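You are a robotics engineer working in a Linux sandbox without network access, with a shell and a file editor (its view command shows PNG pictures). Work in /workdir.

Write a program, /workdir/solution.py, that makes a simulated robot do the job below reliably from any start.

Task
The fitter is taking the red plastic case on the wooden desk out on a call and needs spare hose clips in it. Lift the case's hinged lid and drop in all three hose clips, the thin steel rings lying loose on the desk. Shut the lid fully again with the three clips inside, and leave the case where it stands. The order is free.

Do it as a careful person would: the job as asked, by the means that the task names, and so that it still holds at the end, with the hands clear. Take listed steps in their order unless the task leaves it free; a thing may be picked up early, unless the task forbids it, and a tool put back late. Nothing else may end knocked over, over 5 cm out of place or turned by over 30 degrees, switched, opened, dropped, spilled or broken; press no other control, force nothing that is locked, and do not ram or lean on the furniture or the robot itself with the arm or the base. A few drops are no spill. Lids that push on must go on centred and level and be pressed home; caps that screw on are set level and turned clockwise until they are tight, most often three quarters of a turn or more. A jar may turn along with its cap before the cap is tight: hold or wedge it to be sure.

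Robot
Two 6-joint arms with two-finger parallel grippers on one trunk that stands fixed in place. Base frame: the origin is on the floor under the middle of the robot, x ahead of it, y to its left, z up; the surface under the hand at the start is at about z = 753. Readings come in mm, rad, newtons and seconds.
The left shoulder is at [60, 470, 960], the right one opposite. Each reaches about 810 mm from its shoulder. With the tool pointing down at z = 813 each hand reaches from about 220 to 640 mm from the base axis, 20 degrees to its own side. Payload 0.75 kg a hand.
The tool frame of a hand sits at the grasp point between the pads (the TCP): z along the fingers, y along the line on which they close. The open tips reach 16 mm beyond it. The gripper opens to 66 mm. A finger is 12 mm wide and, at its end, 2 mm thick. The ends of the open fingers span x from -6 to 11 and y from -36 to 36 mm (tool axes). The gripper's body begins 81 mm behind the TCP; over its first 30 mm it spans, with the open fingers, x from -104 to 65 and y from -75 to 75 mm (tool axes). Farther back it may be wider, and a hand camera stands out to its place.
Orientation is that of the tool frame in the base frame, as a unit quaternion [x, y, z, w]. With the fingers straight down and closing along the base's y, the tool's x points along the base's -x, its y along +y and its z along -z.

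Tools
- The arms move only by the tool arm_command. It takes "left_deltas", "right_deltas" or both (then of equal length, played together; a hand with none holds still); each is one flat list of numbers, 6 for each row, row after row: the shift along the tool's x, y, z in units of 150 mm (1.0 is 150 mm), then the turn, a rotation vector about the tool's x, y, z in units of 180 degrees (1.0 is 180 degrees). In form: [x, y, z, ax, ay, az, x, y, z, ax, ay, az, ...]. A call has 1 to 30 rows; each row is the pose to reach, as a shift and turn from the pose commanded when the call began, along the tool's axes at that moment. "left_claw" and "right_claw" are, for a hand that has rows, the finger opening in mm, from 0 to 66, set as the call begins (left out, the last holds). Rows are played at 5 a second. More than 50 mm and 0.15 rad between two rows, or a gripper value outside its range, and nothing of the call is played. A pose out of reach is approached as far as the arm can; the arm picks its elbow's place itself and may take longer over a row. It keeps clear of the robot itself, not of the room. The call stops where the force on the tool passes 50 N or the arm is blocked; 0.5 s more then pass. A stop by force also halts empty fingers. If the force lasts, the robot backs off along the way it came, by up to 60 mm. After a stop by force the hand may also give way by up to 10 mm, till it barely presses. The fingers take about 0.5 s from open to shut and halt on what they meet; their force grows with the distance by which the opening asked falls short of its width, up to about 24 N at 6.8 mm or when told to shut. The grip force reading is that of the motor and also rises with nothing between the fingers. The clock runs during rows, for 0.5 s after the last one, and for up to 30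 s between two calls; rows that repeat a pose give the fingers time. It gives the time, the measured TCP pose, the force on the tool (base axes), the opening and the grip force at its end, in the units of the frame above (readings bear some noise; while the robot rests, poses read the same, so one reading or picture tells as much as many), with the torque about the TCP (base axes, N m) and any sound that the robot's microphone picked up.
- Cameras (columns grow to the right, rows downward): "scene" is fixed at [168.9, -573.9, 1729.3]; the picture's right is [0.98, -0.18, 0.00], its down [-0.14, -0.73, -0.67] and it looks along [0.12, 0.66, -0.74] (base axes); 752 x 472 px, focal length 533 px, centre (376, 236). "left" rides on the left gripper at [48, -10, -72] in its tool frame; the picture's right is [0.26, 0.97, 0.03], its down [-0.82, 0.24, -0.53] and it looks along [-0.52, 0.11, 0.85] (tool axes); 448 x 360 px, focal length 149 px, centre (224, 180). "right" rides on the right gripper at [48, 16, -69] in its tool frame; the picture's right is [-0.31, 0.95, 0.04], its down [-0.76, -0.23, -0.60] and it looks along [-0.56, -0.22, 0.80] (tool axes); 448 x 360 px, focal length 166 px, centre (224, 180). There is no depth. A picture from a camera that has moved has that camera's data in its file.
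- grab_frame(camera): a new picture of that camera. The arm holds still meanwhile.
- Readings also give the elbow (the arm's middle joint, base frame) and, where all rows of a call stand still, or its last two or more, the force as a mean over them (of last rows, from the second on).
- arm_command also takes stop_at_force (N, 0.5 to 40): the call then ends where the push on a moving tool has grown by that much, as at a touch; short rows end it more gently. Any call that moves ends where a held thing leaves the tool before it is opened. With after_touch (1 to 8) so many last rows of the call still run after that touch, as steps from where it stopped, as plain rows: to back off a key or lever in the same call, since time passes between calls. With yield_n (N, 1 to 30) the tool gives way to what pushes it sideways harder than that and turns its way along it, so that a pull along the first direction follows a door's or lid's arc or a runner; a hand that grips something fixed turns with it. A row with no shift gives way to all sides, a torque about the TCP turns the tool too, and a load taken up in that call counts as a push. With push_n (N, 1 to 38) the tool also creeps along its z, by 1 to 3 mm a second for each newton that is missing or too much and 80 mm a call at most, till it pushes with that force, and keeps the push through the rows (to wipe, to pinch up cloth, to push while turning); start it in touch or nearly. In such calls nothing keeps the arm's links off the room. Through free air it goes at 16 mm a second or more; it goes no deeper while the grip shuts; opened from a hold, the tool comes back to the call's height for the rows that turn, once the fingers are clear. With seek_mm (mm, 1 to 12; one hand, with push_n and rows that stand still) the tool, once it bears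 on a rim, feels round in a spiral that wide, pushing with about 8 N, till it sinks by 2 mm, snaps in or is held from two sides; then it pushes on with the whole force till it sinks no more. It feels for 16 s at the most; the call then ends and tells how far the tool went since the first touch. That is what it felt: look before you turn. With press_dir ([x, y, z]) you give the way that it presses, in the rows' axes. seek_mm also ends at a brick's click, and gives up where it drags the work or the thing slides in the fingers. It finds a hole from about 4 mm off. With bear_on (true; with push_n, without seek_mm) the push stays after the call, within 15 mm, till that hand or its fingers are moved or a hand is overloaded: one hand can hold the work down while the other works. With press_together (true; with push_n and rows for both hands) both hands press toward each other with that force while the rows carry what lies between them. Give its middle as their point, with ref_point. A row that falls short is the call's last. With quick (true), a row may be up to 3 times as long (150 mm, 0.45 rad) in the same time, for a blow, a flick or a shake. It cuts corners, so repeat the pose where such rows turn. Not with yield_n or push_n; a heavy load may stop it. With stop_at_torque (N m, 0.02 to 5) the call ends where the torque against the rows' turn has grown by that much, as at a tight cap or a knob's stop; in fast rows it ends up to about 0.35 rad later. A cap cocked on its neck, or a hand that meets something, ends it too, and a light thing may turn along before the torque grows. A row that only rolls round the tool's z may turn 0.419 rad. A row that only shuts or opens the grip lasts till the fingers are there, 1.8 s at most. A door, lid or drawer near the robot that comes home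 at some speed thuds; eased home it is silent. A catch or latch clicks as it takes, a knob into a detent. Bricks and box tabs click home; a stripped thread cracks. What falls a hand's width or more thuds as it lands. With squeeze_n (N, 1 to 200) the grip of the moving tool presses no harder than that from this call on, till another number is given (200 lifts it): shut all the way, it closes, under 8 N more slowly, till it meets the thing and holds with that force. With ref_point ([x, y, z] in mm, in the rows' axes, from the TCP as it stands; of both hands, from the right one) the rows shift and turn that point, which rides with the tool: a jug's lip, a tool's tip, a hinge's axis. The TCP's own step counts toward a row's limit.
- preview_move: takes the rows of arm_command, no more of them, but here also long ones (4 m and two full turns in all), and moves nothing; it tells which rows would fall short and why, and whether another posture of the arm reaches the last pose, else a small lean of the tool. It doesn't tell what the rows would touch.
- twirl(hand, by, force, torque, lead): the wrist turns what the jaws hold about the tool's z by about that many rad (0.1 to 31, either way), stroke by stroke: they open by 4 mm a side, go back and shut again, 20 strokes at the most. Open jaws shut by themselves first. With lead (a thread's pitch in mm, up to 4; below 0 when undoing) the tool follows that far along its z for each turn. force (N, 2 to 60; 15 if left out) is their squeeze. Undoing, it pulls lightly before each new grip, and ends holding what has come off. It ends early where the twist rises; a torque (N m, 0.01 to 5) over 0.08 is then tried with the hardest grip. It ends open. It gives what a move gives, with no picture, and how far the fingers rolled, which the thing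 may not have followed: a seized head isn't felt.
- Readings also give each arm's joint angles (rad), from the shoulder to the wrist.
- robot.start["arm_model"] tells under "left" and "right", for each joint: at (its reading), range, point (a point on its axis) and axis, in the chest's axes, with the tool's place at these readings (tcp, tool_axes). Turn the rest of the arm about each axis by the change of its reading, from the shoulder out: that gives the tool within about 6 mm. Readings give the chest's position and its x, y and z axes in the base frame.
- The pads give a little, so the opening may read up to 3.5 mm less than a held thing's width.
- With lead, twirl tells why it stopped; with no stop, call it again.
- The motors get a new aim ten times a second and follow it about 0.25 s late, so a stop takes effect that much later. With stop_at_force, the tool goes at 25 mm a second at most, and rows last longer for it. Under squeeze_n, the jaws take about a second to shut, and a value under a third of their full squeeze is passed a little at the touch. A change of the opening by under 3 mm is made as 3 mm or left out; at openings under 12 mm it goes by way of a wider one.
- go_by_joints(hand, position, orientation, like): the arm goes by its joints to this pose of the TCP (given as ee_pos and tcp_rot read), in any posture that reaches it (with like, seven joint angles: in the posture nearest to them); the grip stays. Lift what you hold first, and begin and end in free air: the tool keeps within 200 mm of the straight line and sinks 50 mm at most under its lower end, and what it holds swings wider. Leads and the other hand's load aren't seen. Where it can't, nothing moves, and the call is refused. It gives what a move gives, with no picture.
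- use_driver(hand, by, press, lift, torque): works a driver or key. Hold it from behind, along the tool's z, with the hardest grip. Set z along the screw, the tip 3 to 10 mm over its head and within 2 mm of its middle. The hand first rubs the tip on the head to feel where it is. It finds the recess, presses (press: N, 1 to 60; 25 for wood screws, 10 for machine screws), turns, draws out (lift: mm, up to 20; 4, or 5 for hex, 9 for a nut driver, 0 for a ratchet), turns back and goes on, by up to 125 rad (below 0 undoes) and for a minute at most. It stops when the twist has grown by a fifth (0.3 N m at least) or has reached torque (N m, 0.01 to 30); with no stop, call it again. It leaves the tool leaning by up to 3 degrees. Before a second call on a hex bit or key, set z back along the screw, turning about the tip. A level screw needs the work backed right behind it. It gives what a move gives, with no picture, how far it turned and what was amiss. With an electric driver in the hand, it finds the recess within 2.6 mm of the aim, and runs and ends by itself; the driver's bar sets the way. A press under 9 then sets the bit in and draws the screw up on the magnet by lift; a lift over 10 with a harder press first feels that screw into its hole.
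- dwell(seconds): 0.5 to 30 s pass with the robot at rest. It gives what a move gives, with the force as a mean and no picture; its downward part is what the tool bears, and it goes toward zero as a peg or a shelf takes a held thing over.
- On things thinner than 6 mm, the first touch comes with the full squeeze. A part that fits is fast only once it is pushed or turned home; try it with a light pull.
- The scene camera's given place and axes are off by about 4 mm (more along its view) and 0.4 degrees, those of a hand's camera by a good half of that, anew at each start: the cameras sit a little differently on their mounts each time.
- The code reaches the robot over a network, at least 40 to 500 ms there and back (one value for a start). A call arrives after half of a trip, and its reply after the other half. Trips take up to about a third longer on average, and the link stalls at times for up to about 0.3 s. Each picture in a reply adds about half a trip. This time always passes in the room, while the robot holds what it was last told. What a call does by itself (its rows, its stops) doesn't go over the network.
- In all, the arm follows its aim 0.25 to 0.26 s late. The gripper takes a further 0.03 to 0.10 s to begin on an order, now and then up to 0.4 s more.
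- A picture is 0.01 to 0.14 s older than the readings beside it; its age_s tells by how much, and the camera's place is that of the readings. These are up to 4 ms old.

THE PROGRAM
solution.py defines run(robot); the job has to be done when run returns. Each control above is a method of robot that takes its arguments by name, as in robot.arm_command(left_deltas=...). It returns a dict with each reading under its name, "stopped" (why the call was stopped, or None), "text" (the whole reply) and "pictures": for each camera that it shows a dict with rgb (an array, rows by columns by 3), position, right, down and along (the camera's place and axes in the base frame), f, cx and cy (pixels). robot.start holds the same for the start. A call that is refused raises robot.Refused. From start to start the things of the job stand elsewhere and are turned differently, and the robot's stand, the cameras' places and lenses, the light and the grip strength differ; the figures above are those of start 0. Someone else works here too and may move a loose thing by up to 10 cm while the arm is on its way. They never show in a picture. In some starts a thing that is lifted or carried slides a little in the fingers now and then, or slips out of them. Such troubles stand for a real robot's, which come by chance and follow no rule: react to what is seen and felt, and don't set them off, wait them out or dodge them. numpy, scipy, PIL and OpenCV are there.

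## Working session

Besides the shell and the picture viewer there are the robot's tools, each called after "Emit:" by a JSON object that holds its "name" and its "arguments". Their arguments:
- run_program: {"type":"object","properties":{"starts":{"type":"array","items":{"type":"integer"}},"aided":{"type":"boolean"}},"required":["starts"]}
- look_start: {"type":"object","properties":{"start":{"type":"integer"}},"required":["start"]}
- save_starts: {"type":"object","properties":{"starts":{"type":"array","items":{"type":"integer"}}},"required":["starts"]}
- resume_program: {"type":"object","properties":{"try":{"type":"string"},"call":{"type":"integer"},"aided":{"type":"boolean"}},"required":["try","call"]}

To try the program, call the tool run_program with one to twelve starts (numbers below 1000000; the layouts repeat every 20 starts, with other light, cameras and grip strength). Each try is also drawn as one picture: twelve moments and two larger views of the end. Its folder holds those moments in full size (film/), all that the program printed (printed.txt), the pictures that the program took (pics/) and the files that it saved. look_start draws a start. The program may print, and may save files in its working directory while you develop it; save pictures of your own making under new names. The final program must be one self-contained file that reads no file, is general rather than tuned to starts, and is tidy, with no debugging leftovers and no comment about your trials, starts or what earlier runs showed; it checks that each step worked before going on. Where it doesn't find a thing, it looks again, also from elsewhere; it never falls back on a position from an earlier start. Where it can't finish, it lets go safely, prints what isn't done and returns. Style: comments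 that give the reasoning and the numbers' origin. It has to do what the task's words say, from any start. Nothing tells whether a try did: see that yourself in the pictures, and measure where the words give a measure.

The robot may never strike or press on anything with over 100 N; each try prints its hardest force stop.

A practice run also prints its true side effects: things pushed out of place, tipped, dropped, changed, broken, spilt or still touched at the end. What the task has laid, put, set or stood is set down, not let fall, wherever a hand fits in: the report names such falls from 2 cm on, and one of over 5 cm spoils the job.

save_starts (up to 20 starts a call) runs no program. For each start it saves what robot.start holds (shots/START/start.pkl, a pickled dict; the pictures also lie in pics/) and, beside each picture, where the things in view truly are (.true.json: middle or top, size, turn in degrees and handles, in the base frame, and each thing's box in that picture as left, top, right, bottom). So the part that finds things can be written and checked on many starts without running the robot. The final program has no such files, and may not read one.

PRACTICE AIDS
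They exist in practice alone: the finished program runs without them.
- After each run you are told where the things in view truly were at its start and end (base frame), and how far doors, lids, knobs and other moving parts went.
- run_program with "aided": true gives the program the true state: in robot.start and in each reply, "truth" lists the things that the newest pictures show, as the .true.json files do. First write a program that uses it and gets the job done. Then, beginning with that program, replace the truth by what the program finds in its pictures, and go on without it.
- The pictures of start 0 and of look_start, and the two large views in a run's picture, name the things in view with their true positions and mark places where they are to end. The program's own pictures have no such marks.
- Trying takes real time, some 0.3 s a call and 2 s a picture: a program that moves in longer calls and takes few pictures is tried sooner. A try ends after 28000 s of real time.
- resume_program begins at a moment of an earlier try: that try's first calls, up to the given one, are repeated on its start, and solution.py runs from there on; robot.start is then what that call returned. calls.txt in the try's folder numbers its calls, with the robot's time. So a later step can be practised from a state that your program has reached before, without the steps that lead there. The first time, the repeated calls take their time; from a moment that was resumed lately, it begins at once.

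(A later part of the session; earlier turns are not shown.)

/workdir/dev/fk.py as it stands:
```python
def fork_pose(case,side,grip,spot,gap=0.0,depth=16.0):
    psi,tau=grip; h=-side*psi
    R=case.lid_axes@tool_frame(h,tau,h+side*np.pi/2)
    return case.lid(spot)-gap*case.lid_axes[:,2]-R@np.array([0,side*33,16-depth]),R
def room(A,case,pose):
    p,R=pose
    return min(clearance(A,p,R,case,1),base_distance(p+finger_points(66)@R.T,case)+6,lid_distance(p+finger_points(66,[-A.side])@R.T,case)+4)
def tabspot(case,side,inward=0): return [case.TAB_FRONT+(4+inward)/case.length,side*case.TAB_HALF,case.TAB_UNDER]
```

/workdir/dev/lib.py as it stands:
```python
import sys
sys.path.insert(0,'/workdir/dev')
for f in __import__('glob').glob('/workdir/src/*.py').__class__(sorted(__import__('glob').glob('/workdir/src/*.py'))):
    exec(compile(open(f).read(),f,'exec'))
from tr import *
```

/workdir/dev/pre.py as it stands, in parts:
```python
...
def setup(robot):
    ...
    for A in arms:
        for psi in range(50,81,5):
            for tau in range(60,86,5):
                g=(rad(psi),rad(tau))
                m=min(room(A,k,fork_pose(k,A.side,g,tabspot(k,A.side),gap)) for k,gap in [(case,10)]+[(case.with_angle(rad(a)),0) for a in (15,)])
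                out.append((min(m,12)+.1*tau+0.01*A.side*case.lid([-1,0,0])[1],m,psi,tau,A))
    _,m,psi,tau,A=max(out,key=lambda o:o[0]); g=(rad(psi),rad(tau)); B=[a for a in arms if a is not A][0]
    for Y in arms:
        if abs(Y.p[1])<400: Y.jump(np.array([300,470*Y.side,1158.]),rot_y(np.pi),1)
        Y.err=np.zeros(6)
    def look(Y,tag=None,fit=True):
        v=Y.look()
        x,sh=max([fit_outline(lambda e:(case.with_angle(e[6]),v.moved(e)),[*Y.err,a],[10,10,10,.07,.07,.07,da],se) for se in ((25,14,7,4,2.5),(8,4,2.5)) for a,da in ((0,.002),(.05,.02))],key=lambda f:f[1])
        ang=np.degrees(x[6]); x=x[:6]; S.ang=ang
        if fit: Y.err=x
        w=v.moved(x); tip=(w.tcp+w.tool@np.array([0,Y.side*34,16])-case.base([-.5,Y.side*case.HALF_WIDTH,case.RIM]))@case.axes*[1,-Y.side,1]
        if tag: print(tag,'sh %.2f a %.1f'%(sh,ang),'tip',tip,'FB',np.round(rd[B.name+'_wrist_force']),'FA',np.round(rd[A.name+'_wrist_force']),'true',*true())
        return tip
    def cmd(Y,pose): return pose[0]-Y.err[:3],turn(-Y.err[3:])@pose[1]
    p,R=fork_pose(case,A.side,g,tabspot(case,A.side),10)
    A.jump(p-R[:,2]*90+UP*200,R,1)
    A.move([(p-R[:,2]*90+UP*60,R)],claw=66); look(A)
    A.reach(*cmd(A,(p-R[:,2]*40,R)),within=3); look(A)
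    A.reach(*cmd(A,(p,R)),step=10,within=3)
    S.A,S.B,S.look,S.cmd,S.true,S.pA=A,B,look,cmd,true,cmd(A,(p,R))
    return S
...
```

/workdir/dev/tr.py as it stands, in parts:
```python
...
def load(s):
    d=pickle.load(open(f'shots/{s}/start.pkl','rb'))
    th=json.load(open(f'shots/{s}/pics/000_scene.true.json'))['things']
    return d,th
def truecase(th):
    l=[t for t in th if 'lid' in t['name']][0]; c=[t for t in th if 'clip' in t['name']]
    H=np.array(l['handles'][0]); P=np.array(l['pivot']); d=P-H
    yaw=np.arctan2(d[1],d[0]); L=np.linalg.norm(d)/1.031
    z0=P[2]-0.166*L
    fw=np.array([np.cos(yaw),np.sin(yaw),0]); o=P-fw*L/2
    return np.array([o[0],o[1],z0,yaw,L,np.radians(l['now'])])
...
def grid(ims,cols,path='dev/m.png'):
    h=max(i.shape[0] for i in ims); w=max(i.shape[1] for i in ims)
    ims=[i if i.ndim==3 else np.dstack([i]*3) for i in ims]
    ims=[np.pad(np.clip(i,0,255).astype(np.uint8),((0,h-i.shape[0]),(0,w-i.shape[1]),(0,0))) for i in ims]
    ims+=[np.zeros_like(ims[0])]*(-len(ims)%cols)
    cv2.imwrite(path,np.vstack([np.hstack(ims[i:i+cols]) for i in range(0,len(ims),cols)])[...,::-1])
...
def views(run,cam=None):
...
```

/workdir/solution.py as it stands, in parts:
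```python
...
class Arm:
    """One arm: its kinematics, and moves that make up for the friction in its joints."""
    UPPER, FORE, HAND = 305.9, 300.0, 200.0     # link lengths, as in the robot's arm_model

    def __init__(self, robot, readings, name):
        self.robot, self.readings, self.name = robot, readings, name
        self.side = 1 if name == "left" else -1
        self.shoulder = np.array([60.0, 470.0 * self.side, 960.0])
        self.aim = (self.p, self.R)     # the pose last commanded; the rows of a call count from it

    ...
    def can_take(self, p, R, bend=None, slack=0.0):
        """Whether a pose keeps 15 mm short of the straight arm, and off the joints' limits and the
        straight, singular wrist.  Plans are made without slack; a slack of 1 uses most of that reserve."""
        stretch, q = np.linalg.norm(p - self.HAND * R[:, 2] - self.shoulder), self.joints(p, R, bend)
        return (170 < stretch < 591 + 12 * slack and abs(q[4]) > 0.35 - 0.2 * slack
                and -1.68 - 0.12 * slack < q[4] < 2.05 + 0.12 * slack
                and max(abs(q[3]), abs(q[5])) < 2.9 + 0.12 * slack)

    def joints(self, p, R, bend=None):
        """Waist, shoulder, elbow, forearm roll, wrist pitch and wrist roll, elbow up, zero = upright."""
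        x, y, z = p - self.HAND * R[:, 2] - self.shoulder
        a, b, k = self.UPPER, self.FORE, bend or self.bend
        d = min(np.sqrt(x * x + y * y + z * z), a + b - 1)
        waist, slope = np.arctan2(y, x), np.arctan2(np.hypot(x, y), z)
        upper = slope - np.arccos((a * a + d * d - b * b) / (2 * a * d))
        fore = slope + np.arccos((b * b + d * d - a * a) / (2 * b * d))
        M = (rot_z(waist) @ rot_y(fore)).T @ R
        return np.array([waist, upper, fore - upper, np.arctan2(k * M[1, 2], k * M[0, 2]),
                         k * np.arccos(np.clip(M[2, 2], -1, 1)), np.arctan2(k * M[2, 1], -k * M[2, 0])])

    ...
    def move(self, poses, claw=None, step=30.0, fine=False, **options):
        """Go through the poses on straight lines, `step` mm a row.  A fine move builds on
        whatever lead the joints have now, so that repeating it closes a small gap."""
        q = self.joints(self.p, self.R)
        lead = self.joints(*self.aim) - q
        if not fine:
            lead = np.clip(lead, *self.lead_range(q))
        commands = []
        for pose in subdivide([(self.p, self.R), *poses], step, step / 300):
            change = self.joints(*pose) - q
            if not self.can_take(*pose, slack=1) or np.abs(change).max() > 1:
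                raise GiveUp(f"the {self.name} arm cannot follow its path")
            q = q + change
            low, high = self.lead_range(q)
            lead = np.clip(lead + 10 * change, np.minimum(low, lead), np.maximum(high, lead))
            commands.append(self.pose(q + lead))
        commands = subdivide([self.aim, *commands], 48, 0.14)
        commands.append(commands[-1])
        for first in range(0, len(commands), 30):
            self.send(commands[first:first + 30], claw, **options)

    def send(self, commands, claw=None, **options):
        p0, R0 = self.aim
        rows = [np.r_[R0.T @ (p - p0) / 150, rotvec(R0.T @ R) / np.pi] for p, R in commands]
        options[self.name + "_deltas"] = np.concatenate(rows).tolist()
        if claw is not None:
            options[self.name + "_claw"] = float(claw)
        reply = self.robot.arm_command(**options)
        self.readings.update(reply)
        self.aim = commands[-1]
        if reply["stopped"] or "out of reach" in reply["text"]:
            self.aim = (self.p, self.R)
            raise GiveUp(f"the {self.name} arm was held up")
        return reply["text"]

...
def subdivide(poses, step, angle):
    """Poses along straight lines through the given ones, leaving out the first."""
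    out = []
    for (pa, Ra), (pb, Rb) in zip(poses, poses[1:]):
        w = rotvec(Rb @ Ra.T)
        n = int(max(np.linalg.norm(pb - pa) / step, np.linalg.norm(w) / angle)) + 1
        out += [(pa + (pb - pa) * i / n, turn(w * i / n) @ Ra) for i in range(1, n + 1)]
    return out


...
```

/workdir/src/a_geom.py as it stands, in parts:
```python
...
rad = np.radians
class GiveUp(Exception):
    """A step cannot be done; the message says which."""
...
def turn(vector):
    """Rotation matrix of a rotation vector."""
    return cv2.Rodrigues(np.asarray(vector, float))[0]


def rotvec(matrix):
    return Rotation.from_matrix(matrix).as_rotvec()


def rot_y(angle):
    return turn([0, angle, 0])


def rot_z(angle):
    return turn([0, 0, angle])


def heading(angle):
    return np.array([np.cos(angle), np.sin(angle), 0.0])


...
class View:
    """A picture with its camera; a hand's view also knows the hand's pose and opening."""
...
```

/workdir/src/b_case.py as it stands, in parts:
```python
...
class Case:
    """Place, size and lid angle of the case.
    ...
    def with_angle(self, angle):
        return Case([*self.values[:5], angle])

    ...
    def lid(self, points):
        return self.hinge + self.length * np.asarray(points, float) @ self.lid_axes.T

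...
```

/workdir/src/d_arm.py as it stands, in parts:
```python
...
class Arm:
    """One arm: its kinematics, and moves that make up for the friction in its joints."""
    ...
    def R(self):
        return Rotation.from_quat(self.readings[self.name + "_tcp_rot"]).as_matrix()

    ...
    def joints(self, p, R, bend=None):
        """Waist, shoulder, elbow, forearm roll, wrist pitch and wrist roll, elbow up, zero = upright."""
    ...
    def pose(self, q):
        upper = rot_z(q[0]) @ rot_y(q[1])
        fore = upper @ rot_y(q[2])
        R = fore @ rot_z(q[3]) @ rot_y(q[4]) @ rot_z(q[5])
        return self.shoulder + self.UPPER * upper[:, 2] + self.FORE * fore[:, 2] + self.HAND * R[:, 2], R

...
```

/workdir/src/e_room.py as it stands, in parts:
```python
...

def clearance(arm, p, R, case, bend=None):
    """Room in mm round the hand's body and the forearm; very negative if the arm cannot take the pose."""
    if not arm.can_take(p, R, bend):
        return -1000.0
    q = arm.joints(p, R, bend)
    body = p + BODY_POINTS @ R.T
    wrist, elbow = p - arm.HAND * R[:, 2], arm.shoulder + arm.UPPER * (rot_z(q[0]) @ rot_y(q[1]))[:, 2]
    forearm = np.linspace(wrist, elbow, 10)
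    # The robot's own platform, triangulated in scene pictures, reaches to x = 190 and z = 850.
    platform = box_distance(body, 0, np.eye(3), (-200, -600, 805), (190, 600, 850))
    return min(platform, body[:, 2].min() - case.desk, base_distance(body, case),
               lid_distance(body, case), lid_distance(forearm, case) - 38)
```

```bash
cd /workdir && cat > dev/lg.py <<'EOF'
import pickle,numpy as np,sys
np.set_printoptions(precision=1,suppress=True,linewidth=200)
r=sys.argv[1]; only=sys.argv[2] if len(sys.argv)>2 else None
s,log=pickle.load(open(f'runs/{r}/log.pkl','rb'))
for i,(n,kw,x) in enumerate(log):
    if n in('arm_command','go_by_joints'):
        a='left' if 'left_deltas' in kw or kw.get('hand')=='left' else 'right'
        if only in(None,a): print(i+1,n[:3],a,x['time'],np.array(x[a+'_ee_pos']),np.array(x[a+'_wrist_force']),x[a+'_opening'],x[a+'_gripper_force'],x['stopped'] or '')
EOF
python dev/lg.py 017_start21 right; python dev/lg.py 016_start21 right; python dev/lg.py 016_start13 left
python - <<'EOF'
exec(open('/workdir/dev/lib.py').read())
s,vs=views('017_start21')
print([ (t['name'],t.get('middle'),t.get('size')) for t in vs[-1][3]])
print(vs[-1][3][0])
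ims=[cv2.resize(np.asarray(v[1]['rgb']),None,fx=1.6,fy=1.6,interpolation=cv2.INTER_CUBIC) for v in (vs[1],vs[3],vs[5],vs[-1])]
grid(ims,2)
EOF
```

```text
1 go_ right 3.7 [ 322.1 -145.2 1041.9] [2.4 0.3 6.4] 66.0 0.0 
2 arm right 5.5 [ 319.2 -146.   896.2] [-7.  -4.3  8.7] 66.0 0.0 
4 arm right 7.3 [ 342.7 -101.1  823. ] [-4.3 -5.8 11.2] 66.0 0.0 
5 arm right 8.4 [345.  -99.8 824.3] [-6.6 -3.3 -8.4] 66.0 0.0 
6 arm right 9.4 [ 344.7 -101.5  824.2] [  5.5   5.1 -15.4] 66.0 0.1 
7 arm right 10.4 [344.8 -99.8 828.6] [-4.  -4.  -8.5] 66.0 0.1 
9 arm right 12.5 [359.6 -65.4 819.7] [-6.1 -8.   8.7] 66.0 0.1 
10 arm right 13.5 [360.8 -65.8 821.8] [-5.4 -3.3 -5.7] 66.0 0.0 
11 arm right 14.5 [359.9 -63.7 826. ] [-2.8 -4.6 -7.1] 66.0 0.1 
12 arm right 16.6 [355.  -69.7 843.5] [  9.1   9.1 -29.6] 66.0 0.2 
50 arm right 53.4 [358.1 -74.  842.9] [  9.7   4.4 -35. ] 66.0 0.1 
52 arm right 55.4 [358.3 -75.4 842.5] [ 1.2 -1.1 -1.7] 66.0 0.1 stopped in row 3 (right hand): the force on the tool passed its limit at 50 N (the readings are from after the stop); the commanded pose is now the measured one
1 go_ right 3.7 [ 322.6 -145.6 1041.9] [ 2.7 -0.2  6.1] 66.0 0.0 
2 arm right 5.5 [ 319.7 -146.2  895.8] [-5.7 -5.8  8.9] 66.0 0.0 
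4 arm right 7.2 [ 342.3 -102.2  825.8] [-4.4 -5.9 11.1] 66.0 0.0 
5 arm right 8.3 [ 344.9 -100.9  828.6] [-7.2 -3.7 -7.2] 66.0 0.0 
6 arm right 9.3 [ 346.1 -101.7  828. ] [  4.6   3.9 -15.4] 66.0 0.1 
7 arm right 10.3 [ 344.5 -101.3  833.1] [  6.9   4.2 -15.6] 66.0 0.1 
9 arm right 12.4 [361.  -65.6 820.3] [-7.3 -7.7  9.1] 66.0 0.0 
10 arm right 13.5 [362.1 -64.9 822.7] [-2.7 -4.9 -5.2] 66.0 0.0 
11 arm right 14.5 [363.7 -64.7 826.5] [-5.  -3.6 -9.6] 66.0 0.1 
21 arm right 26.4 [360.3 -66.8 842.4] [  7.    7.7 -17.7] 66.0 0.1 
24 arm right 29.1 [357.2 -63.  842.5] [-3.5 -6.  -7.7] 66.0 0.0 
27 arm right 31.8 [357.9 -58.9 842.5] [ -5.3 -10.1  -4.7] 66.0 0.1 
29 arm right 33.2 [358.6 -57.8 842.7] [ -0.5  -1.8 -17. ] 66.0 0.0 
31 arm right 34.7 [358.9 -58.7 843.3] [  7.9   7.3 -30. ] 66.0 0.8 
33 arm right 36.2 [360.1 -59.7 850.9] [  8.5   7.3 -33. ] 66.0 0.3 
35 arm right 38.1 [358.9 -61.6 842.4] [ 3.3  3.4 -4.8] 66.0 0.0 stopped in row 3 (right hand): the force on the tool passed its limit at 50 N (the readings are from after the stop); the commanded pose is now the measured one
1 go_ left 2.0 [ 304.4  468.9 1152.8] [11.  -0.7  9.6] 66.1 0.2 
2 go_ left 5.1 [ 294.5  240.7 1035.5] [6.1 1.2 1.6] 66.1 0.0 
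3 arm left 7.0 [292.7 239.2 894.3] [-5.9 -0.7 10.8] 66.1 0.0 
5 arm left 9.0 [322.4 200.8 835. ] [-1.7  3.4 10.8] 66.1 0.0 
6 arm left 10.2 [322.5 200.8 834.9] [ 0.1 -2.1 -9.8] 66.1 0.3 
7 arm left 11.4 [322.3 203.  833. ] [ -0.6  -2.  -16.2] 66.1 0.1 
8 arm left 12.6 [322.3 201.6 836.4] [  4.7   0.5 -13.9] 66.1 0.0 
10 arm left 14.9 [342.3 161.1 825.9] [-4.9  4.7  9.2] 66.1 0.0 
11 arm left 16.1 [342.5 163.6 824.9] [  3.   -5.1 -14.3] 66.1 0.1 
12 arm left 17.2 [342.1 160.9 832.3] [ -3.5   3.5 -11.8] 66.1 0.1 
21 arm left 29.4 [340.3 164.1 846. ] [  4.5  -5.4 -20.9] 66.1 0.1 
24 arm left 32.6 [339.  162.1 846.2] [ -3.7   5.4 -13.8] 66.1 0.0 
27 arm left 35.7 [339.  156.6 846.5] [ -5.1   6.1 -10.5] 66.1 0.1 
29 arm left 37.5 [339.5 156.1 848. ] [  5.7   0.3 -28.4] 66.1 0.0 
31 arm left 39.3 [340.8 156.1 857.8] [  6.7  -1.4 -27.7] 66.1 0.1 
33 arm left 41.1 [341.8 156.  866.3] [  6.3  -0.2 -28.4] 66.1 0.3 
35 arm left 42.8 [343.  155.8 876.8] [  7.4  -1.2 -28.2] 66.1 0.6 
37 arm left 44.6 [343.5 155.5 885.1] [  7.2  -1.2 -27.9] 66.1 0.4 
[('tool case lid', None, None), ('hose clip', None, [38.0, 31.0, 11.0]), ('hose clip', None, [48.0, 41.0, 11.0]), ('hose clip', None, [58.0, 51.0, 11.0]), ('threading die', None, [40.0, 40.0, 15.0]), ('threading die', None, [40.0, 40.0, 15.0]), ('red tool case', None, [234.0, 361.0, 58.0]), ('threading die', None, [40.0, 40.0, 15.0]), ('threading die', None, [40.0, 40.0, 15.0]), ('threading die', None, [40.0, 40.0, 15.0]), ('threading die', None, [40.0, 40.0, 15.0]), ('supplier card', None, [55.0, 85.0, 1.0]), ('small mug', None, [109.0, 70.0, 85.0]), ('far pedestal top drawer', None, None)]
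{'name': 'tool case lid', 'centre': [559.0, -59.0, 827.0], 'handles': [[367.0, -54.0, 816.0]], 'moves': 'turns', 'axis': [0.03, 1.0, 0.0], 'pivot': [740.0, -64.0, 807.0], 'now': 0.0, 'shut_open': [0.0, 60.0]}
```

View /workdir/dev/m.png

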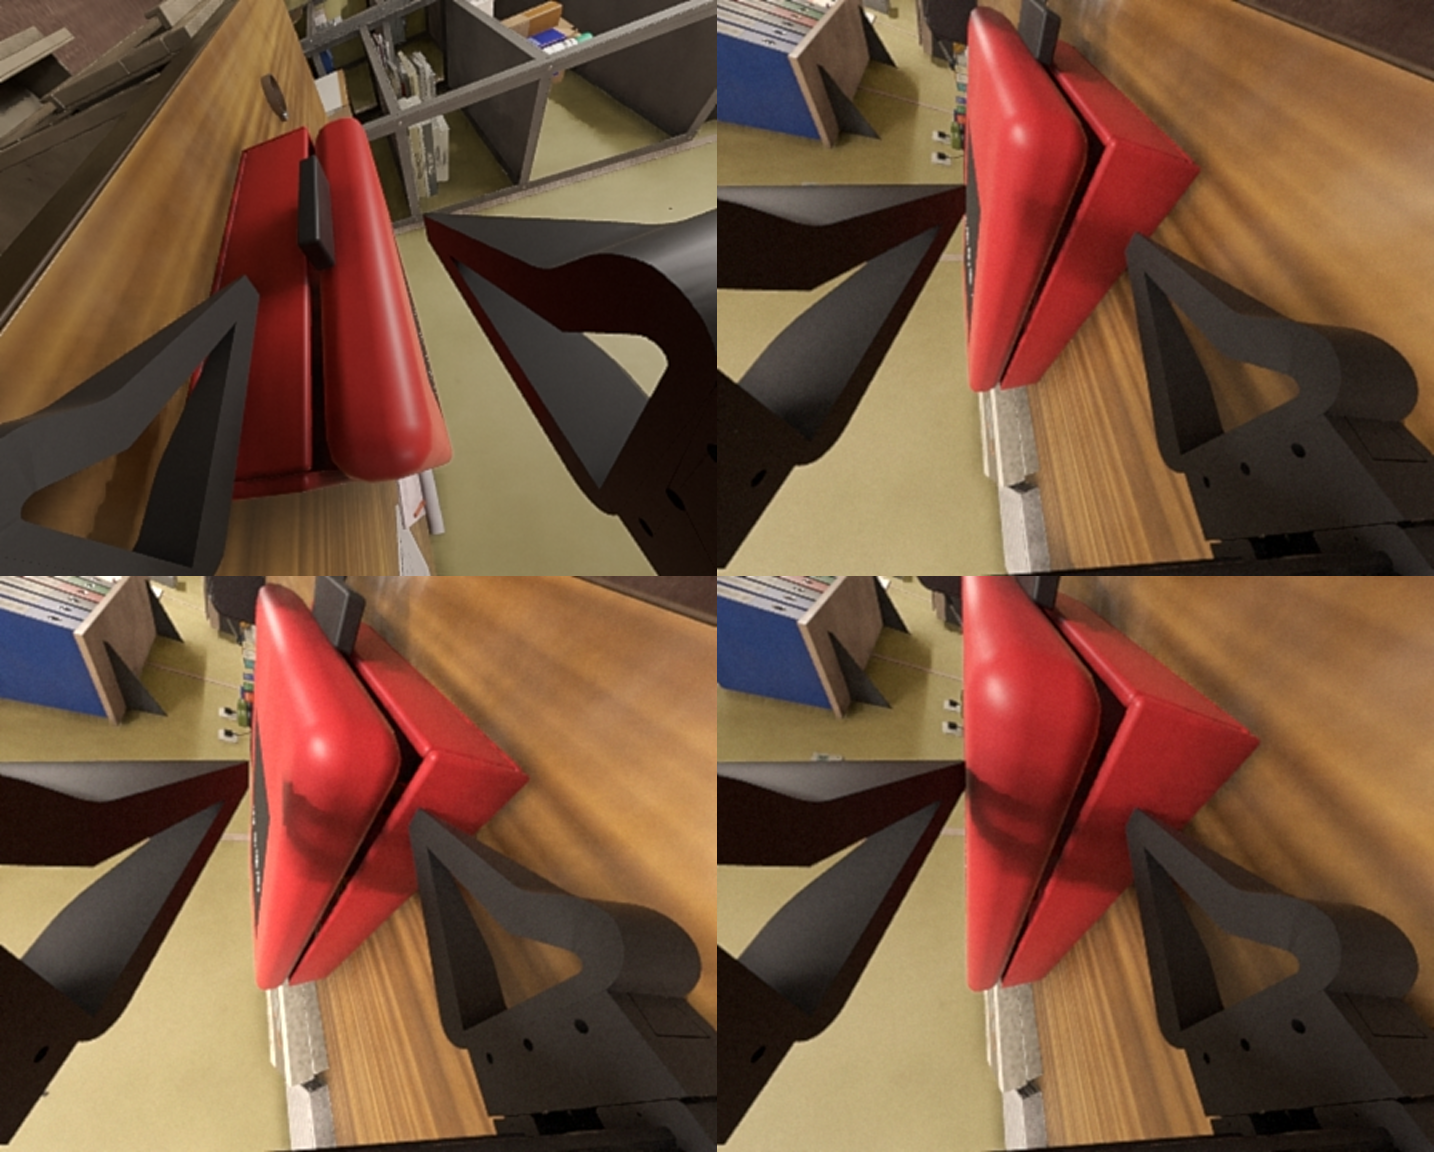

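```bash
cd /workdir && cat > dev/jl.py <<'EOF'
exec(open('/workdir/dev/lib.py').read())
np.set_printoptions(precision=0,suppress=True,linewidth=200,formatter={'float':lambda x:'%5.0f'%x})
def chain(run):
    s,log=pickle.load(open(f'runs/{run}/log.pkl','rb')); rd=dict(s); out=[]
    arms={n:Arm(None,rd,n) for n in('left','right')}
    for i,(n,kw,r) in enumerate(log):
        if n not in('arm_command','go_by_joints'): continue
        names=[kw['hand']] if n=='go_by_joints' else [a for a in arms if a+'_deltas' in kw]
        q0={a:arms[a].joints(arms[a].p,arms[a].R) for a in names}
        rd.update(r)
        for a in names:
            A=arms[a]
            if n=='go_by_joints': A.aim=(np.array(kw['position']),Rot.from_quat(kw['orientation']).as_matrix())
            else:
                d=np.array(kw[a+'_deltas'])[-6:]; p,R=A.aim; A.aim=(p+R@d[:3]*150,R@turn(d[3:]*np.pi))
            if r['stopped'] or 'out of reach' in r['text']: return out
            q=A.joints(A.p,A.R); out.append((i+1,a,n,q,q-q0[a],A.joints(*A.aim)-q,len(kw.get(a+'_deltas',[]))//6))
    return out
if __name__=='__main__':
    for run in sys.argv[1:]:
        print(run)
        for i,a,n,q,dq,lead,rows in chain(run): print('%2d'%i,a[0],n[:2],'%2d'%rows,'dq',dq*1000,'lead',lead*1000)
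EOF
python dev/jl.py 018_start21 017_start9 017_start13
```

```text
018_start21
 1 r go  0 dq [  665   185   898  2437 -1097 -1082] lead [    4    -2     2     5    -6    -0]
 2 r ar  6 dq [    8   555    69   213   498  -390] lead [    0     9   -16    -2    18    -7]
 4 r ar  4 dq [   91   338  -240   126    90  -114] lead [   -1     0   -17    -4     5    -2]
 5 r ar  2 dq [   -4    -1   -10    -5    -9     5] lead [   -5   -29   -15    -6     8     2]
 6 r ar  2 dq [    0    -1     3    -0    12     1] lead [   -5   -37     4    -8     4    -8]
 7 r ar  2 dq [   -1    -7    -1    -2   -10    -5] lead [   -5   -37   -10    -8     0    -7]
 9 r ar  5 dq [   56    26  -125    56  -115    39] lead [    6    -6    -9     9    -3     2]
10 r ar  2 dq [    1     1    -0     1     3     3] lead [    7   -40    -9    14     6    -9]
11 r ar  2 dq [    5   -19     1    17     4   -11] lead [    3   -36   -10     3     3    -3]
12 r ar  3 dq [   -8    37    -7   -14    14     4] lead [   -0    -4   -11     0     1     2]
13 r ar  2 dq [    9    -2     0    12   -15    -2] lead [   -1   -35   -13    -5     4    -4]
14 r ar  2 dq [   -7    -8    -3   -13     8     2] lead [   -2   -37   -12    -0     8    -6]
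017_start9
 1 l go  0 dq [ -610     9  1082 -2425 -1091  1080] lead [   -5    -1     2    -8     0     2]
 2 l ar  6 dq [   -7   731    64  -226   661   480] lead [   -2     2    -9    -1     8     5]
 4 l ar  4 dq [ -121   335  -269   -67    64    76] lead [    1     1    -9     3    11     5]
 5 l ar  2 dq [    7     1    -1     9     9     3] lead [    2   -27    -5     1     7     3]
 6 l ar  2 dq [   -4    -5     4    -6   -14    -2] lead [   -2   -34     6     1     4    -4]
 7 l ar  2 dq [    2    -5    -5     2    10    -4] lead [    4   -35    -7     5     6     0]
 9 l ar  5 dq [  -52    23  -123   -45  -102   -45] lead [   -5    -2    -9    -4    -3     0]
10 l ar  2 dq [   -3    -0     0    -6     7     5] lead [   -2   -32    -7     0     2     3]
11 l ar  2 dq [    5    -6    -1    10    -6    -2] lead [    1   -38    -8    -2    -3    -3]
12 l ar  2 dq [   -3   -10     4    -4    -1    -2] lead [   -4   -34     3    -4    10     7]
13 l ar  7 dq [    5  -134    63    12  -125   -44] lead [   -3   -60     1    -1    11    -3]
14 r go  0 dq [  454   508   320  1499  -916  -406] lead [    2     1     3    17     0    -8]
15 r ar  6 dq [   27   326   107   302    19  -497] lead [    4    -3    -1     6     5    -5]
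17 r ar  4 dq [  112   178  -106   207   -50  -106] lead [    3    -3    -8    13     2   -10]
19 r ar  4 dq [   33    67   -32    77     1   -63] lead [    9    -4   -11     8     8    -9]
20 r ar  5 dq [   11    -2   -17    12   -28    20] lead [   19   -43   -13     6     5    -7]
22 r ar  8 dq [   40   -12   -10    17   -15    18] lead [    5   -44   -10    12     2    -3]
23 r ar  2 dq [    1   -11    -1    10     7    -0] lead [    4   -44    -9    12     7   -11]
25 r ar  3 dq [    4    -3    -1    -0    -1     0] lead [    5   -46   -12    11     1    -5]
27 r ar  3 dq [    1    -1    -1    -1    -4     6] lead [    8   -49   -14    11    -2    -4]
29 r ar  3 dq [    2    -3    -2    -0   -10     6] lead [   10   -51   -16    10     1    -3]
31 r ar  3 dq [    1    -4    -4     3    -6    -1] lead [   13   -50   -16     5     1     6]
33 r ar  3 dq [    1    -3    -6    -2    -7     8] lead [   16   -52   -14     5     1     5]
35 r ar  3 dq [    4    -5    -4    -3    -8     8] lead [   17   -51   -15     7     2     5]
37 r ar  3 dq [    5    -0    -4    -0    -7     7] lead [   16   -55   -15     5     2     5]
39 r ar  3 dq [    8    -1    -3     8    -1   -14] lead [   10   -28   -18    14    13    -4]
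41 r ar  3 dq [    4     6    -5    13    14   -17] lead [    8    -7   -20    17     9    -9]
43 r ar  3 dq [    4    17   -12    20    15   -12] lead [    6     3   -16    11     4   -17]
45 r ar  3 dq [    3    20   -13    17    15   -16] lead [    6    10   -12     8    -2   -21]
47 r ar  3 dq [    4    26   -17    18    13   -22] lead [    4    12    -6     3    -6   -18]
017_start13
 1 l go  0 dq [  861  -513   690    -1  -163   860] lead [    7   -24     0     0    -1     7]
 2 l go  0 dq [ -223    -5  1073 -1903  -777   825] lead [   -0    -2     1    -6     3     3]
 3 l ar  6 dq [   -7   719    63  -216   345   725] lead [    3     4    -8    -2    13    10]
 5 l ar  4 dq [ -199   320  -167  -298   133    84] lead [    1     6   -11     4     8     8]
 6 l ar  2 dq [   -0     2    -4     0     5     6] lead [    9   -21   -10    11     5     6]
 8 l ar  5 dq [ -115     0   -99  -110   -98   -73] lead [    4   -30    -5     5     5     7]
 9 l ar  2 dq [    3    -6     4     4     9    10] lead [    9   -38     9    10     8     8]
10 l ar  2 dq [    7    -8     4     7     5     7] lead [    7   -37     5     7     4     2]
11 l ar  7 dq [   -1  -158    58     7  -134   -87] lead [   -5   -54     4     3    12    -5]
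12 r go  0 dq [  697   397   472  1772 -1250  -503] lead [    3    -1    -2     1    -3     6]
13 r ar  6 dq [   27   366    83   465   170  -594] lead [    2    -4     2    14    15   -13]
15 r ar  4 dq [   82   214  -172   134    15    -6] lead [   -1    -3   -13     1     6     5]
17 r ar  3 dq [   24    59   -42    49     5   -39] lead [   -0    -4   -11    -0    10    -3]
18 r ar  5 dq [   13    -0   -32    -1   -27    22] lead [    3   -40   -10     5    -0    -2]
20 r ar  5 dq [   12    -1   -26   -18   -25    32] lead [    3   -42    -8    12     3   -10]
21 r ar  2 dq [   -1    -6     4    28     9   -19] lead [   -4   -44     1    -0     6    -4]
22 r ar  2 dq [   -5    -5    -1   -27     2    19] lead [    1   -42   -12    11     5   -10]
23 r ar  2 dq [    2     0    -3    16    -9   -13] lead [    7   -19   -12    10     1   -10]
25 r ar  3 dq [    6     1    -4     5    -3    -5] lead [    4   -24   -14     3    -4     2]
27 r ar  3 dq [    1    -0    -5    -3   -12     7] lead [    6   -27   -15     3    -0     2]
29 r ar  3 dq [    1     0    -6    -0   -10     5] lead [    9   -31   -15     1     2     4]
31 r ar  3 dq [    1    -2    -2    -2   -12     8] lead [   11   -32   -18     0     5     3]
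33 r ar  3 dq [    0     0    -3    -5    -6     7] lead [   14   -36   -21     3     3     3]
35 r ar  3 dq [    1     0    -3     0    -8     2] lead [   16   -40   -24    -1     3     9]
37 r ar  3 dq [   -0     0    -6    -5    -7     8] lead [   19   -43   -24     2     2     8]
39 r ar  3 dq [    0     0   -14     5     2   -11] lead [   21   -16   -17    13    14    -1]
41 r ar  3 dq [    1     9    -7    24    17   -21] lead [   21     3   -19     4    11     1]
43 r ar  3 dq [    7    26   -16    18    16   -14] lead [   15     5   -12     0     8    -3]
45 r ar  3 dq [   14    24   -18    14    19    -7] lead [    2     9    -5    -1     2   -12]
```

```bash
cd /workdir && python dev/jl.py 016_start21 017_start21 | grep -v " l " ; python - <<'EOF'
import pickle
s,log=pickle.load(open('/workdir/runs/016_start21/log.pkl','rb'))
print(log[20][2]['text']); print(log[34][2]['text'][:1500])
EOF
```

```text
016_start21
 1 r go  0 dq [  660   186   896  2425 -1095 -1070] lead [    9    -3     4    18    -9   -13]
 2 r ar  6 dq [   12   557    69   223   495  -402] lead [    1     7   -14     0    18    -8]
 4 r ar  4 dq [   88   319  -231   119    77  -101] lead [    0    -1   -15    -1     6    -3]
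 5 r ar  2 dq [   -4    -2    -8    -5     1     3] lead [   -4   -30   -14    -2     5     2]
 6 r ar  2 dq [   -1    -1     1     6    -5    -8] lead [   -4   -38     3    -2    -3     1]
 7 r ar  2 dq [    0   -14     7    -6     1     8] lead [    2   -33     3    -2     8     1]
 9 r ar  6 dq [   50    52  -145    47  -112    57] lead [    7    -4   -11    12    -2     4]
10 r ar  2 dq [    5     0    -2    16    10     1] lead [    6   -38   -11     6    -0    -1]
11 r ar  2 dq [   -7   -12    -1   -16   -11     0] lead [    2   -40   -10     7    -1    -6]
21 r ar  5 dq [    5   -80    40    -0   -69    22] lead [    4   -44     3     1     7     4]
24 r ar  3 dq [   13    -2    -4     8   -11     1] lead [    3   -36   -12     4     4     4]
27 r ar  3 dq [   10     0   -11    14   -16    -0] lead [    5   -31   -18     1     8     5]
29 r ar  3 dq [    1   -11    -3    -2   -30    10] lead [    3   -54    -6     0    14     3]
31 r ar  3 dq [   -1   -14     4    -3   -28     7] lead [    4   -73    -3    -1    17     5]
33 r ar  3 dq [   -3   -30     8    -5   -27     9] lead [    8   -77    -4    -0    19     5]
017_start21
 1 r go  0 dq [  663   185   896  2428 -1096 -1072] lead [    6    -2     4    14    -8   -11]
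 2 r ar  6 dq [    9   560    68   217   505  -399] lead [    1     4   -14     3    10    -9]
 4 r ar  4 dq [   92   330  -239   129    78  -110] lead [    1     3   -15     1    10    -8]
 5 r ar  2 dq [   -3     4    -9    -2     6    -7] lead [   -4   -32   -12    -2     9    -4]
 6 r ar  2 dq [   -1    -4     7     4    -3     4] lead [   -4   -39     5    -0    -4     3]
 7 r ar  2 dq [    2    -9    -1    -1     0     0] lead [    1   -36   -12    -5     7    -5]
 9 r ar  5 dq [   56    33  -130    62  -119    32] lead [    3    -4   -10     1    -0     2]
10 r ar  2 dq [   -2     0    -1     2    11    -4] lead [   -3   -38   -11    -7     1    -2]
11 r ar  2 dq [    1   -12     0    -9    -9     4] lead [    4   -40   -11    -1    -2     3]
12 r ar  7 dq [    3  -112    60    -3  -114    31] lead [    2   -71    -2    -6    10     7]
50 r ar  3 dq [   -0    -7     0    -2   -17     3] lead [   11   -85    -4    -9    16     6]
time: 26.4
left_ee_pos: [421.0, 97.0, 793.6]
left_tcp_rot: [0.608, 0.622, -0.362, 0.335]
left_wrist_force: [-1.0, 2.0, -8.1]
left_moment: [0.01, 0.01, -0.14]
left_opening: 0.0
left_gripper_force: 24.1
left_joint angles: [0.504, 0.737, 0.0, 1.798, 1.611, 0.866, -2.363]
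left_elbow: [274.9, 350.9, 1142.1]
right_ee_pos: [360.3, -66.8, 842.4]
right_tcp_rot: [0.166, 0.733, 0.642, 0.15]
right_wrist_force: [7.0, 7.7, -17.7]
right_moment: [0.3, -0.24, 0.05]
right_opening: 66.0
right_gripper_force: 0.1
right_joint angles: [0.81, 0.67, 0.0, 2.211, 2.812, 1.194, -1.494]
right_elbow: [221.1, -301.0, 1157.9]
right joints allow a turn about the tool's z of: [4.538, -1.571]
chest position: [0.1, 0.0, 960.0]
chest axes: [[1.0, 0.0, -0.0001], [0.0, 1.0, 0.0], [0.0001, 0.0, 1.0]]
time: 38.1
left_ee_pos: [424.7, 78.8, 801.5]
left_tcp_rot: [0.61, 0.618, -0.355, 0.345]
left_wrist_force: [2.0, -0.6, -0.2]
left_moment: [-0.06, 0.05, -0.13]
left_opening: 0.0
left_gripper_force: 24.7
left_joint angles: [0.539, 0.737, 0.0, 1.758, 1.623, 0.836, -2.344]
left_elbow: [271.0, 343.9, 1142.0]
right_ee_pos: [358.9, -61.6, 842.4]
right_tcp_rot: [0.182, 0.758, 0.61, 0.138]
right_wrist_force: [3.3, 3.4, -4.8]
right_moment: [0.54, -0.25, 0.06]
right_opening: 66.0
right_gripper_force: 0.0
right_joint angles: [0.831, 0.616, 0.0, 2.206, 2.822, 1.049, -1.459]
right_elbow: [209.8, -305.9, 1170.0]
right joints allow a turn about the tool's z of: [4.538, -1.571]
chest position: [0.2, 0.0, 960.0]
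chest axes: [[1.0, 0.0, -0.0002], [0.0, 1.0, 0.0], [0.0002, 0.0, 1.0]]
stops so far: 1, the hardest at 50 N
stopped in row 3 (right hand): the force on the tool passed its limit at 50 N (the readings are from after the stop); the commanded pose is now the measured one
```

```bash
cd /workdir && cat > dev/jf.py <<'EOF'
import glob,os
__name__='x'
exec(open('/workdir/dev/jl.py').read())
np.set_printoptions(precision=1,suppress=True,linewidth=200,formatter=None)
rows=[]
for f in sorted(glob.glob('runs/*/log.pkl')):
    run=f.split('/')[1]
    try: ch=chain(run)
    except Exception as e: print(run,e); continue
    for k,(i,a,n,q,dq,lead,nr) in enumerate(ch):
        if q[4]<0: continue
        A=Arm(None,{a+'_ee_pos':[0,0,0],a+'_tcp_rot':[0,0,0,1]},a); p,R=A.pose(q)
        hz=R[:,2]@heading(q[0])
        rows.append((run,k,n,q,dq,lead,hz))
for j in (0,1,2,3,4,5):
  for s in (-1,1):
    d=[r for r in rows if s*r[4][j]>0.008 and r[2]=='arm_command']
    X=np.array([[1,(305.9*np.sin(r[3][1])+300*np.sin(r[3][1]+r[3][2])-400)/1000 if j!=2 else np.sin(r[3][1]+r[3][2]),r[6]] for r in d]); y=np.array([r[5][j] for r in d])*1000
    c=least_squares(lambda c:X@c-y,np.r_[np.median(y),0,0],loss='cauchy',f_scale=3).x
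    e=X@c-y; print(j,s,len(d),c,'mad',np.median(np.abs(e)).round(1),'p80',np.percentile(np.abs(e),80).round(1),'med',np.median(y).round(1),X.min(0),X.max(0))
EOF
python dev/jf.py
```

```text
0 -1 191 [ -3.2 -15.7  -0.7] mad 2.1 p80 4.7 med -3.2 [ 1.  -0.2 -0.1] [1.  0.1 1. ]
0 1 151 [ 2.1  3.1 -0.1] mad 2.4 p80 5.0 med 2.2 [ 1.  -0.2 -0. ] [1.  0.2 1. ]
1 -1 302 [ -29.7 -101.9  -26.3] mad 6.2 p80 22.4 med -42.5 [ 1.  -0.2 -0. ] [1.  0.1 1. ]
1 1 225 [  6.  -25.2 -12.4] mad 2.9 p80 6.7 med 0.9 [ 1.  -0.2 -0.1] [1.  0.2 1. ]
2 -1 254 [-4.9 -3.  -6. ] mad 3.1 p80 6.2 med -9.7 [ 1.  -0.1 -0. ] [1. 1. 1.]
2 1 238 [-9.4 18.9  4.1] mad 4.3 p80 10.1 med 5.5 [ 1.  -0.  -0.1] [1. 1. 1.]
3 -1 201 [-4.2 -0.1  4.5] mad 4.5 p80 8.5 med -0.8 [ 1.  -0.2 -0. ] [1.  0.2 1. ]
3 1 232 [-1.3  8.3  2.6] mad 3.8 p80 8.5 med 0.2 [ 1.  -0.2 -0.1] [1.  0.1 1. ]
4 -1 360 [ -9.9 -16.5  14. ] mad 5.0 p80 9.0 med -0.4 [ 1.  -0.2 -0.1] [1.  0.1 1. ]
4 1 244 [  1.1 -21.2   2.5] mad 3.1 p80 6.8 med 3.6 [ 1.  -0.2 -0. ] [1.  0.2 1. ]
5 -1 331 [-2.6  7.9 -2.5] mad 3.9 p80 7.7 med -4.4 [ 1.  -0.2 -0.1] [1.  0.1 1. ]
5 1 221 [ 3.9 -0.1  0.9] mad 3.5 p80 7.4 med 4.5 [ 1.  -0.2 -0. ] [1.  0.2 1. ]
```

```bash
cd /workdir && cp -r src dev/src_old && cat > src/d_arm.py <<'EOF'
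# ---------------------------------------------------------------- the arms

class Arm:
    """One arm: its kinematics, and moves that make up for the friction in its joints."""
    UPPER, FORE, HAND = 305.9, 300.0, 200.0     # link lengths, as in the robot's arm_model

    def __init__(self, robot, readings, name):
        self.robot, self.readings, self.name = robot, readings, name
        self.side = 1 if name == "left" else -1
        self.shoulder = np.array([60.0, 470.0 * self.side, 960.0])
        self.aim = (self.p, self.R)     # the pose last commanded; the rows of a call count from it
        self.trim = np.zeros((2, 6))    # how this arm's friction differs from lead_range's figures
        self.error = np.zeros(6)        # true minus read pose of the hand, as its camera last showed

    @property
    def p(self):
        return np.array(self.readings[self.name + "_ee_pos"], float)

    @property
    def R(self):
        return Rotation.from_quat(self.readings[self.name + "_tcp_rot"]).as_matrix()

    @property
    def opening(self):
        return self.readings[self.name + "_opening"]

    @property
    def force(self):
        return np.array(self.readings[self.name + "_wrist_force"], float)

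    def joints(self, p, R):
        """Waist, shoulder, elbow, forearm roll, wrist pitch and wrist roll, elbow up, zero = upright."""
        x, y, z = p - self.HAND * R[:, 2] - self.shoulder
        a, b = self.UPPER, self.FORE
        d = np.clip(np.sqrt(x * x + y * y + z * z), 50, a + b - 1)
        waist, slope = np.arctan2(y, x), np.arctan2(np.hypot(x, y), z)
        upper = slope - np.arccos((a * a + d * d - b * b) / (2 * a * d))
        fore = slope + np.arccos((b * b + d * d - a * a) / (2 * b * d))
        M = (rot_z(waist) @ rot_y(fore)).T @ R
        return np.array([waist, upper, fore - upper, np.arctan2(M[1, 2], M[0, 2]),
                         np.arccos(np.clip(M[2, 2], -1, 1)), np.arctan2(M[2, 1], -M[2, 0])])

    def pose(self, q):
        upper = rot_z(q[0]) @ rot_y(q[1])
        fore = upper @ rot_y(q[2])
        R = fore @ rot_z(q[3]) @ rot_y(q[4]) @ rot_z(q[5])
        return self.shoulder + self.UPPER * upper[:, 2] + self.FORE * fore[:, 2] + self.HAND * R[:, 2], R

    def can_take(self, p, R, slack=0.0):
        """Whether a pose keeps 15 mm short of the straight arm, and off the joints' limits and the
        straight, singular wrist.  Plans are made without slack; a slack of 1 uses most of that reserve."""
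        stretch, q = np.linalg.norm(p - self.HAND * R[:, 2] - self.shoulder), self.joints(p, R)
        return (170 < stretch < 591 + 12 * slack and 0.35 - 0.2 * slack < q[4] < 2.05 + 0.12 * slack
                and max(abs(q[3]), abs(q[5])) < 2.9 + 0.12 * slack)

    def lead_range(self, q):
        """How far (rad) each joint's command has to be ahead for it to move back or forth.
        Measured in free air; the shoulder's share grows with the weight that it lifts."""
        out = ((self.pose(q)[0] - self.shoulder) @ heading(q[0]) - 400) / 1000
        return self.trim + [[-0.003, -0.028 - 0.1 * out, -0.010, -0.002, -0.004, -0.004],
                            [0.003, 0.004 - 0.03 * out, 0.006, 0.002, 0.005, 0.004]]

    def as_read(self, p, R):
        """What the readings will show when the hand is truly at this pose."""
        return p - self.error[:3], turn(-self.error[3:]) @ R

    def go(self, poses, **options):
        self.move([self.as_read(*pose) for pose in poses], **options)

    def move(self, poses, claw=None, step=30.0):
        """Make the readings go through the poses on straight lines, `step` mm a row."""
        q = self.joints(self.p, self.R)
        lead = np.clip(self.joints(*self.aim) - q, *self.lead_range(q))
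        commands = []
        for pose in subdivide([(self.p, self.R), *poses], step, step / 300):
            change = self.joints(*pose) - q
            if not self.can_take(*pose, slack=1) or np.abs(change).max() > 1:
                raise GiveUp(f"the {self.name} arm cannot follow its path")
            q = q + change
            limits = self.lead_range(q)
            lead = np.clip(lead + 10 * change, *limits)
            commands.append(self.pose(q + lead))
        commands = subdivide([self.aim, *commands], 48, 0.14)
        commands.append(commands[-1])
        for first in range(0, len(commands), 30):
            self.send(commands[first:first + 30], claw)
        # A joint that was driven to the end and still missed has more or less friction than thought.
        miss = (q - self.joints(self.p, self.R)) * [0.4, 0.7, 0.5, 0.3, 0.3, 0.3]
        self.trim = np.clip(self.trim + (lead == limits) * miss, -TRIM_LIMIT, TRIM_LIMIT)

    def push(self, shifts, step, claw=None):
        """Shift the command itself, for work in contact: a millimetre that the hand does not
        follow is about 1.2 N."""
        p, R = self.aim
        return self.send(subdivide([(p, R), *[(p + s, R) for s in np.cumsum(shifts, 0)]], step, 1), claw)

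    def send(self, commands, claw=None):
        p0, R0 = self.aim
        rows = [np.r_[R0.T @ (p - p0) / 150, rotvec(R0.T @ R) / np.pi] for p, R in commands]
        call = {self.name + "_deltas": np.concatenate(rows).tolist()}
        if claw is not None:
            call[self.name + "_claw"] = float(claw)
        reply = self.robot.arm_command(**call)
        self.readings.update(reply)
        self.aim = commands[-1]
        if reply["stopped"] or "out of reach" in reply["text"]:
            self.aim = (self.p, self.R)
            raise GiveUp(f"the {self.name} arm was held up")
        return reply["text"]

    def jump(self, p, R):
        """Swing through free air by the joints."""
        q, flip = self.joints(p, R), -self.side
        offset = np.arctan2(60, 300)    # the elbow sits 60 mm beside the upper arm's own axis
        like = [flip * q[0], q[1] - offset, 0, q[2] + offset, flip * q[3], q[4], flip * q[5]]
        reply = self.robot.go_by_joints(hand=self.name, position=list(map(float, p)), like=list(map(float, like)),
                                        orientation=Rotation.from_matrix(R).as_quat().tolist())
        self.readings.update(reply)
        self.aim = (self.p, self.R) if reply["stopped"] else (np.array(p, float), R)

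    def grip(self, opening):
        self.send([self.aim] * 5, opening)

    def look(self):
        picture = self.robot.grab_frame(camera=self.name)["pictures"][self.name]
        return View(picture, (self.p, self.R, self.opening))


TRIM_LIMIT = np.array([0.003, 0.014, 0.007, 0.002, 0.004, 0.004])


def subdivide(poses, step, angle):
    """Poses along straight lines through the given ones, leaving out the first."""
    out = []
    for (pa, Ra), (pb, Rb) in zip(poses, poses[1:]):
        w = rotvec(Rb @ Ra.T)
        n = int(max(np.linalg.norm(pb - pa) / step, np.linalg.norm(w) / angle)) + 1
        out += [(pa + (pb - pa) * i / n, turn(w * i / n) @ Ra) for i in range(1, n + 1)]
    return out


EOF
sed -i 's/def clearance(arm, p, R, case, bend=None)/def clearance(arm, p, R, case)/; s/can_take(p, R, bend)/can_take(p, R)/; s/arm.joints(p, R, bend)/arm.joints(p, R)/' src/e_room.py
sed -i 's/clearance(A,p,R,case,1)/clearance(A,p,R,case)/; s/rot_y(np.pi),1)/rot_y(np.pi))/; s/UP\*200,R,1)/UP*200,R)/' dev/fk.py dev/pre.py
cat > dev/t6.py <<'EOF'
exec(open('/workdir/dev/lib.py').read()); exec(open('/workdir/dev/fk.py').read())
for s in range(20):
    d,th=load(s); case=Case(truecase(th)).with_angle(0); arms=[Arm(None,dict(d),n) for n in('left','right')]
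    o=[]
    for A in arms:
        best=max((min(min(room(A,k,fork_pose(k,A.side,(rad(psi),rad(tau)),tabspot(k,A.side),gap)) for k,gap in [(case,10),(case.with_angle(rad(7)),0)]),12)+.1*tau,psi,tau) for psi in range(50,81,5) for tau in range(60,86,5))
        res={}
        for top in (50,58):
          res[top]=[psi for psi in range(50,111,10) if min(room(A,k,fork_pose(k,A.side,(rad(psi),rad(75)),[-.88,A.side*k.HALF_WIDTH,0],0,dep)) for k,dep in [(case,0)]+[(case.with_angle(rad(a)),25) for a in np.linspace(5,top,8)])>2]
        o.append((A.name[0],'tab %.0f'%(best[0]-.1*best[2]),best[1:],res))
    print(s,case.lid([-1.06,0,0]).round()[:2],round(np.degrees(case.yaw)),*o)
EOF
python dev/t6.py
```

```text
0 [306.  60.] 7 ('l', 'tab 11', (75, 80), {50: [60, 70, 80, 90, 100, 110], 58: [60, 70, 80, 90, 100, 110]}) ('r', 'tab 12', (70, 85), {50: [60, 70], 58: []})
1 [355. -34.] -4 ('l', 'tab 12', (70, 85), {50: [], 58: []}) ('r', 'tab 12', (70, 85), {50: [60, 70, 80, 90, 100, 110], 58: [60, 70, 80]})
2 [287. -24.] -6 ('l', 'tab 12', (70, 85), {50: [60, 70, 80, 90, 100], 58: []}) ('r', 'tab 12', (75, 70), {50: [70, 80, 90, 100, 110], 58: [70, 80, 90, 100, 110]})
3 [311.  45.] 1 ('l', 'tab 11', (70, 85), {50: [60, 70, 80, 90, 100, 110], 58: [60, 70, 80, 90, 100, 110]}) ('r', 'tab 11', (70, 85), {50: [60, 70, 80, 90, 100, 110], 58: [60, 70, 80, 90]})
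4 [347.  69.] 4 ('l', 'tab 10', (70, 85), {50: [60, 70, 80, 90, 100, 110], 58: [60, 70, 80, 90, 100, 110]}) ('r', 'tab 10', (70, 85), {50: [60, 70], 58: []})
5 [354.  84.] 5 ('l', 'tab 12', (70, 85), {50: [60, 70, 80, 90, 100, 110], 58: [60, 70, 80, 90, 100, 110]}) ('r', 'tab 12', (70, 85), {50: [], 58: []})
6 [266.  32.] 2 ('l', 'tab 6', (80, 60), {50: [60, 70, 80, 90, 100, 110], 58: [60, 70, 80, 90, 100, 110]}) ('r', 'tab 7', (80, 80), {50: [60, 70, 80, 90, 100, 110], 58: [60, 70, 80, 90, 100, 110]})
7 [289.  41.] 2 ('l', 'tab 12', (75, 80), {50: [60, 70, 80, 90, 100, 110], 58: [60, 70, 80, 90, 100, 110]}) ('r', 'tab 12', (75, 80), {50: [60, 70, 80, 90, 100, 110], 58: [60, 70, 80]})
8 [319.  67.] -9 ('l', 'tab 10', (70, 85), {50: [50, 60, 70, 80, 90, 100, 110], 58: [50, 60, 70, 80]}) ('r', 'tab 9', (60, 70), {50: [80, 90, 100, 110], 58: [80, 90, 100, 110]})
9 [332.  84.] 7 ('l', 'tab 12', (70, 85), {50: [60, 70, 80, 90, 100, 110], 58: [60, 70, 80, 90, 100, 110]}) ('r', 'tab 12', (70, 85), {50: [], 58: []})
10 [322.   7.] 9 ('l', 'tab 11', (75, 70), {50: [70, 80, 90, 100, 110], 58: [70, 80, 90, 100, 110]}) ('r', 'tab 11', (70, 85), {50: [50, 60, 70, 80, 90], 58: []})
11 [323.   2.] 2 ('l', 'tab 11', (70, 85), {50: [60, 70, 80, 90, 100, 110], 58: [60, 70, 80, 90, 100, 110]}) ('r', 'tab 11', (70, 85), {50: [60, 70, 80, 90, 100, 110], 58: [60, 70, 80, 90]})
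12 [332.  92.] -18 ('l', 'tab 10', (70, 85), {50: [50, 60, 70], 58: []}) ('r', 'tab 11', (70, 75), {50: [90, 100, 110], 58: [90, 100, 110]})
13 [317. 130.] -2 ('l', 'tab 10', (70, 85), {50: [50, 60, 70, 80, 90, 100, 110], 58: [50, 60, 70, 80, 90, 100, 110]}) ('r', 'tab 9', (75, 85), {50: [70, 80, 90, 100], 58: []})
14 [296.  31.] -12 ('l', 'tab 12', (70, 85), {50: [50, 60, 70, 80, 90], 58: []}) ('r', 'tab 12', (65, 65), {50: [80, 90, 100, 110], 58: [80, 90, 100, 110]})
15 [314.  78.] -3 ('l', 'tab 11', (70, 85), {50: [50, 60, 70, 80, 90, 100, 110], 58: [50, 60, 70, 80, 90, 100, 110]}) ('r', 'tab 10', (75, 80), {50: [70, 80, 90, 100, 110], 58: [70, 80, 90]})
16 [424.   9.] -6 ('l', 'tab 12', (70, 85), {50: [], 58: []}) ('r', 'tab 12', (70, 85), {50: [60, 70], 58: []})
17 [356.  68.] -2 ('l', 'tab 11', (70, 85), {50: [50, 60, 70, 80, 90, 100], 58: [50, 60, 70]}) ('r', 'tab 11', (70, 85), {50: [60, 70, 80, 90], 58: []})
18 [377.  -3.] 3 ('l', 'tab 11', (70, 85), {50: [60, 70, 80, 90, 100], 58: []}) ('r', 'tab 11', (70, 85), {50: [50, 60, 70], 58: []})
19 [362.  17.] -1 ('l', 'tab 10', (70, 85), {50: [50, 60, 70, 80, 90, 100], 58: []}) ('r', 'tab 10', (70, 85), {50: [60, 70, 80, 90, 100], 58: []})
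```

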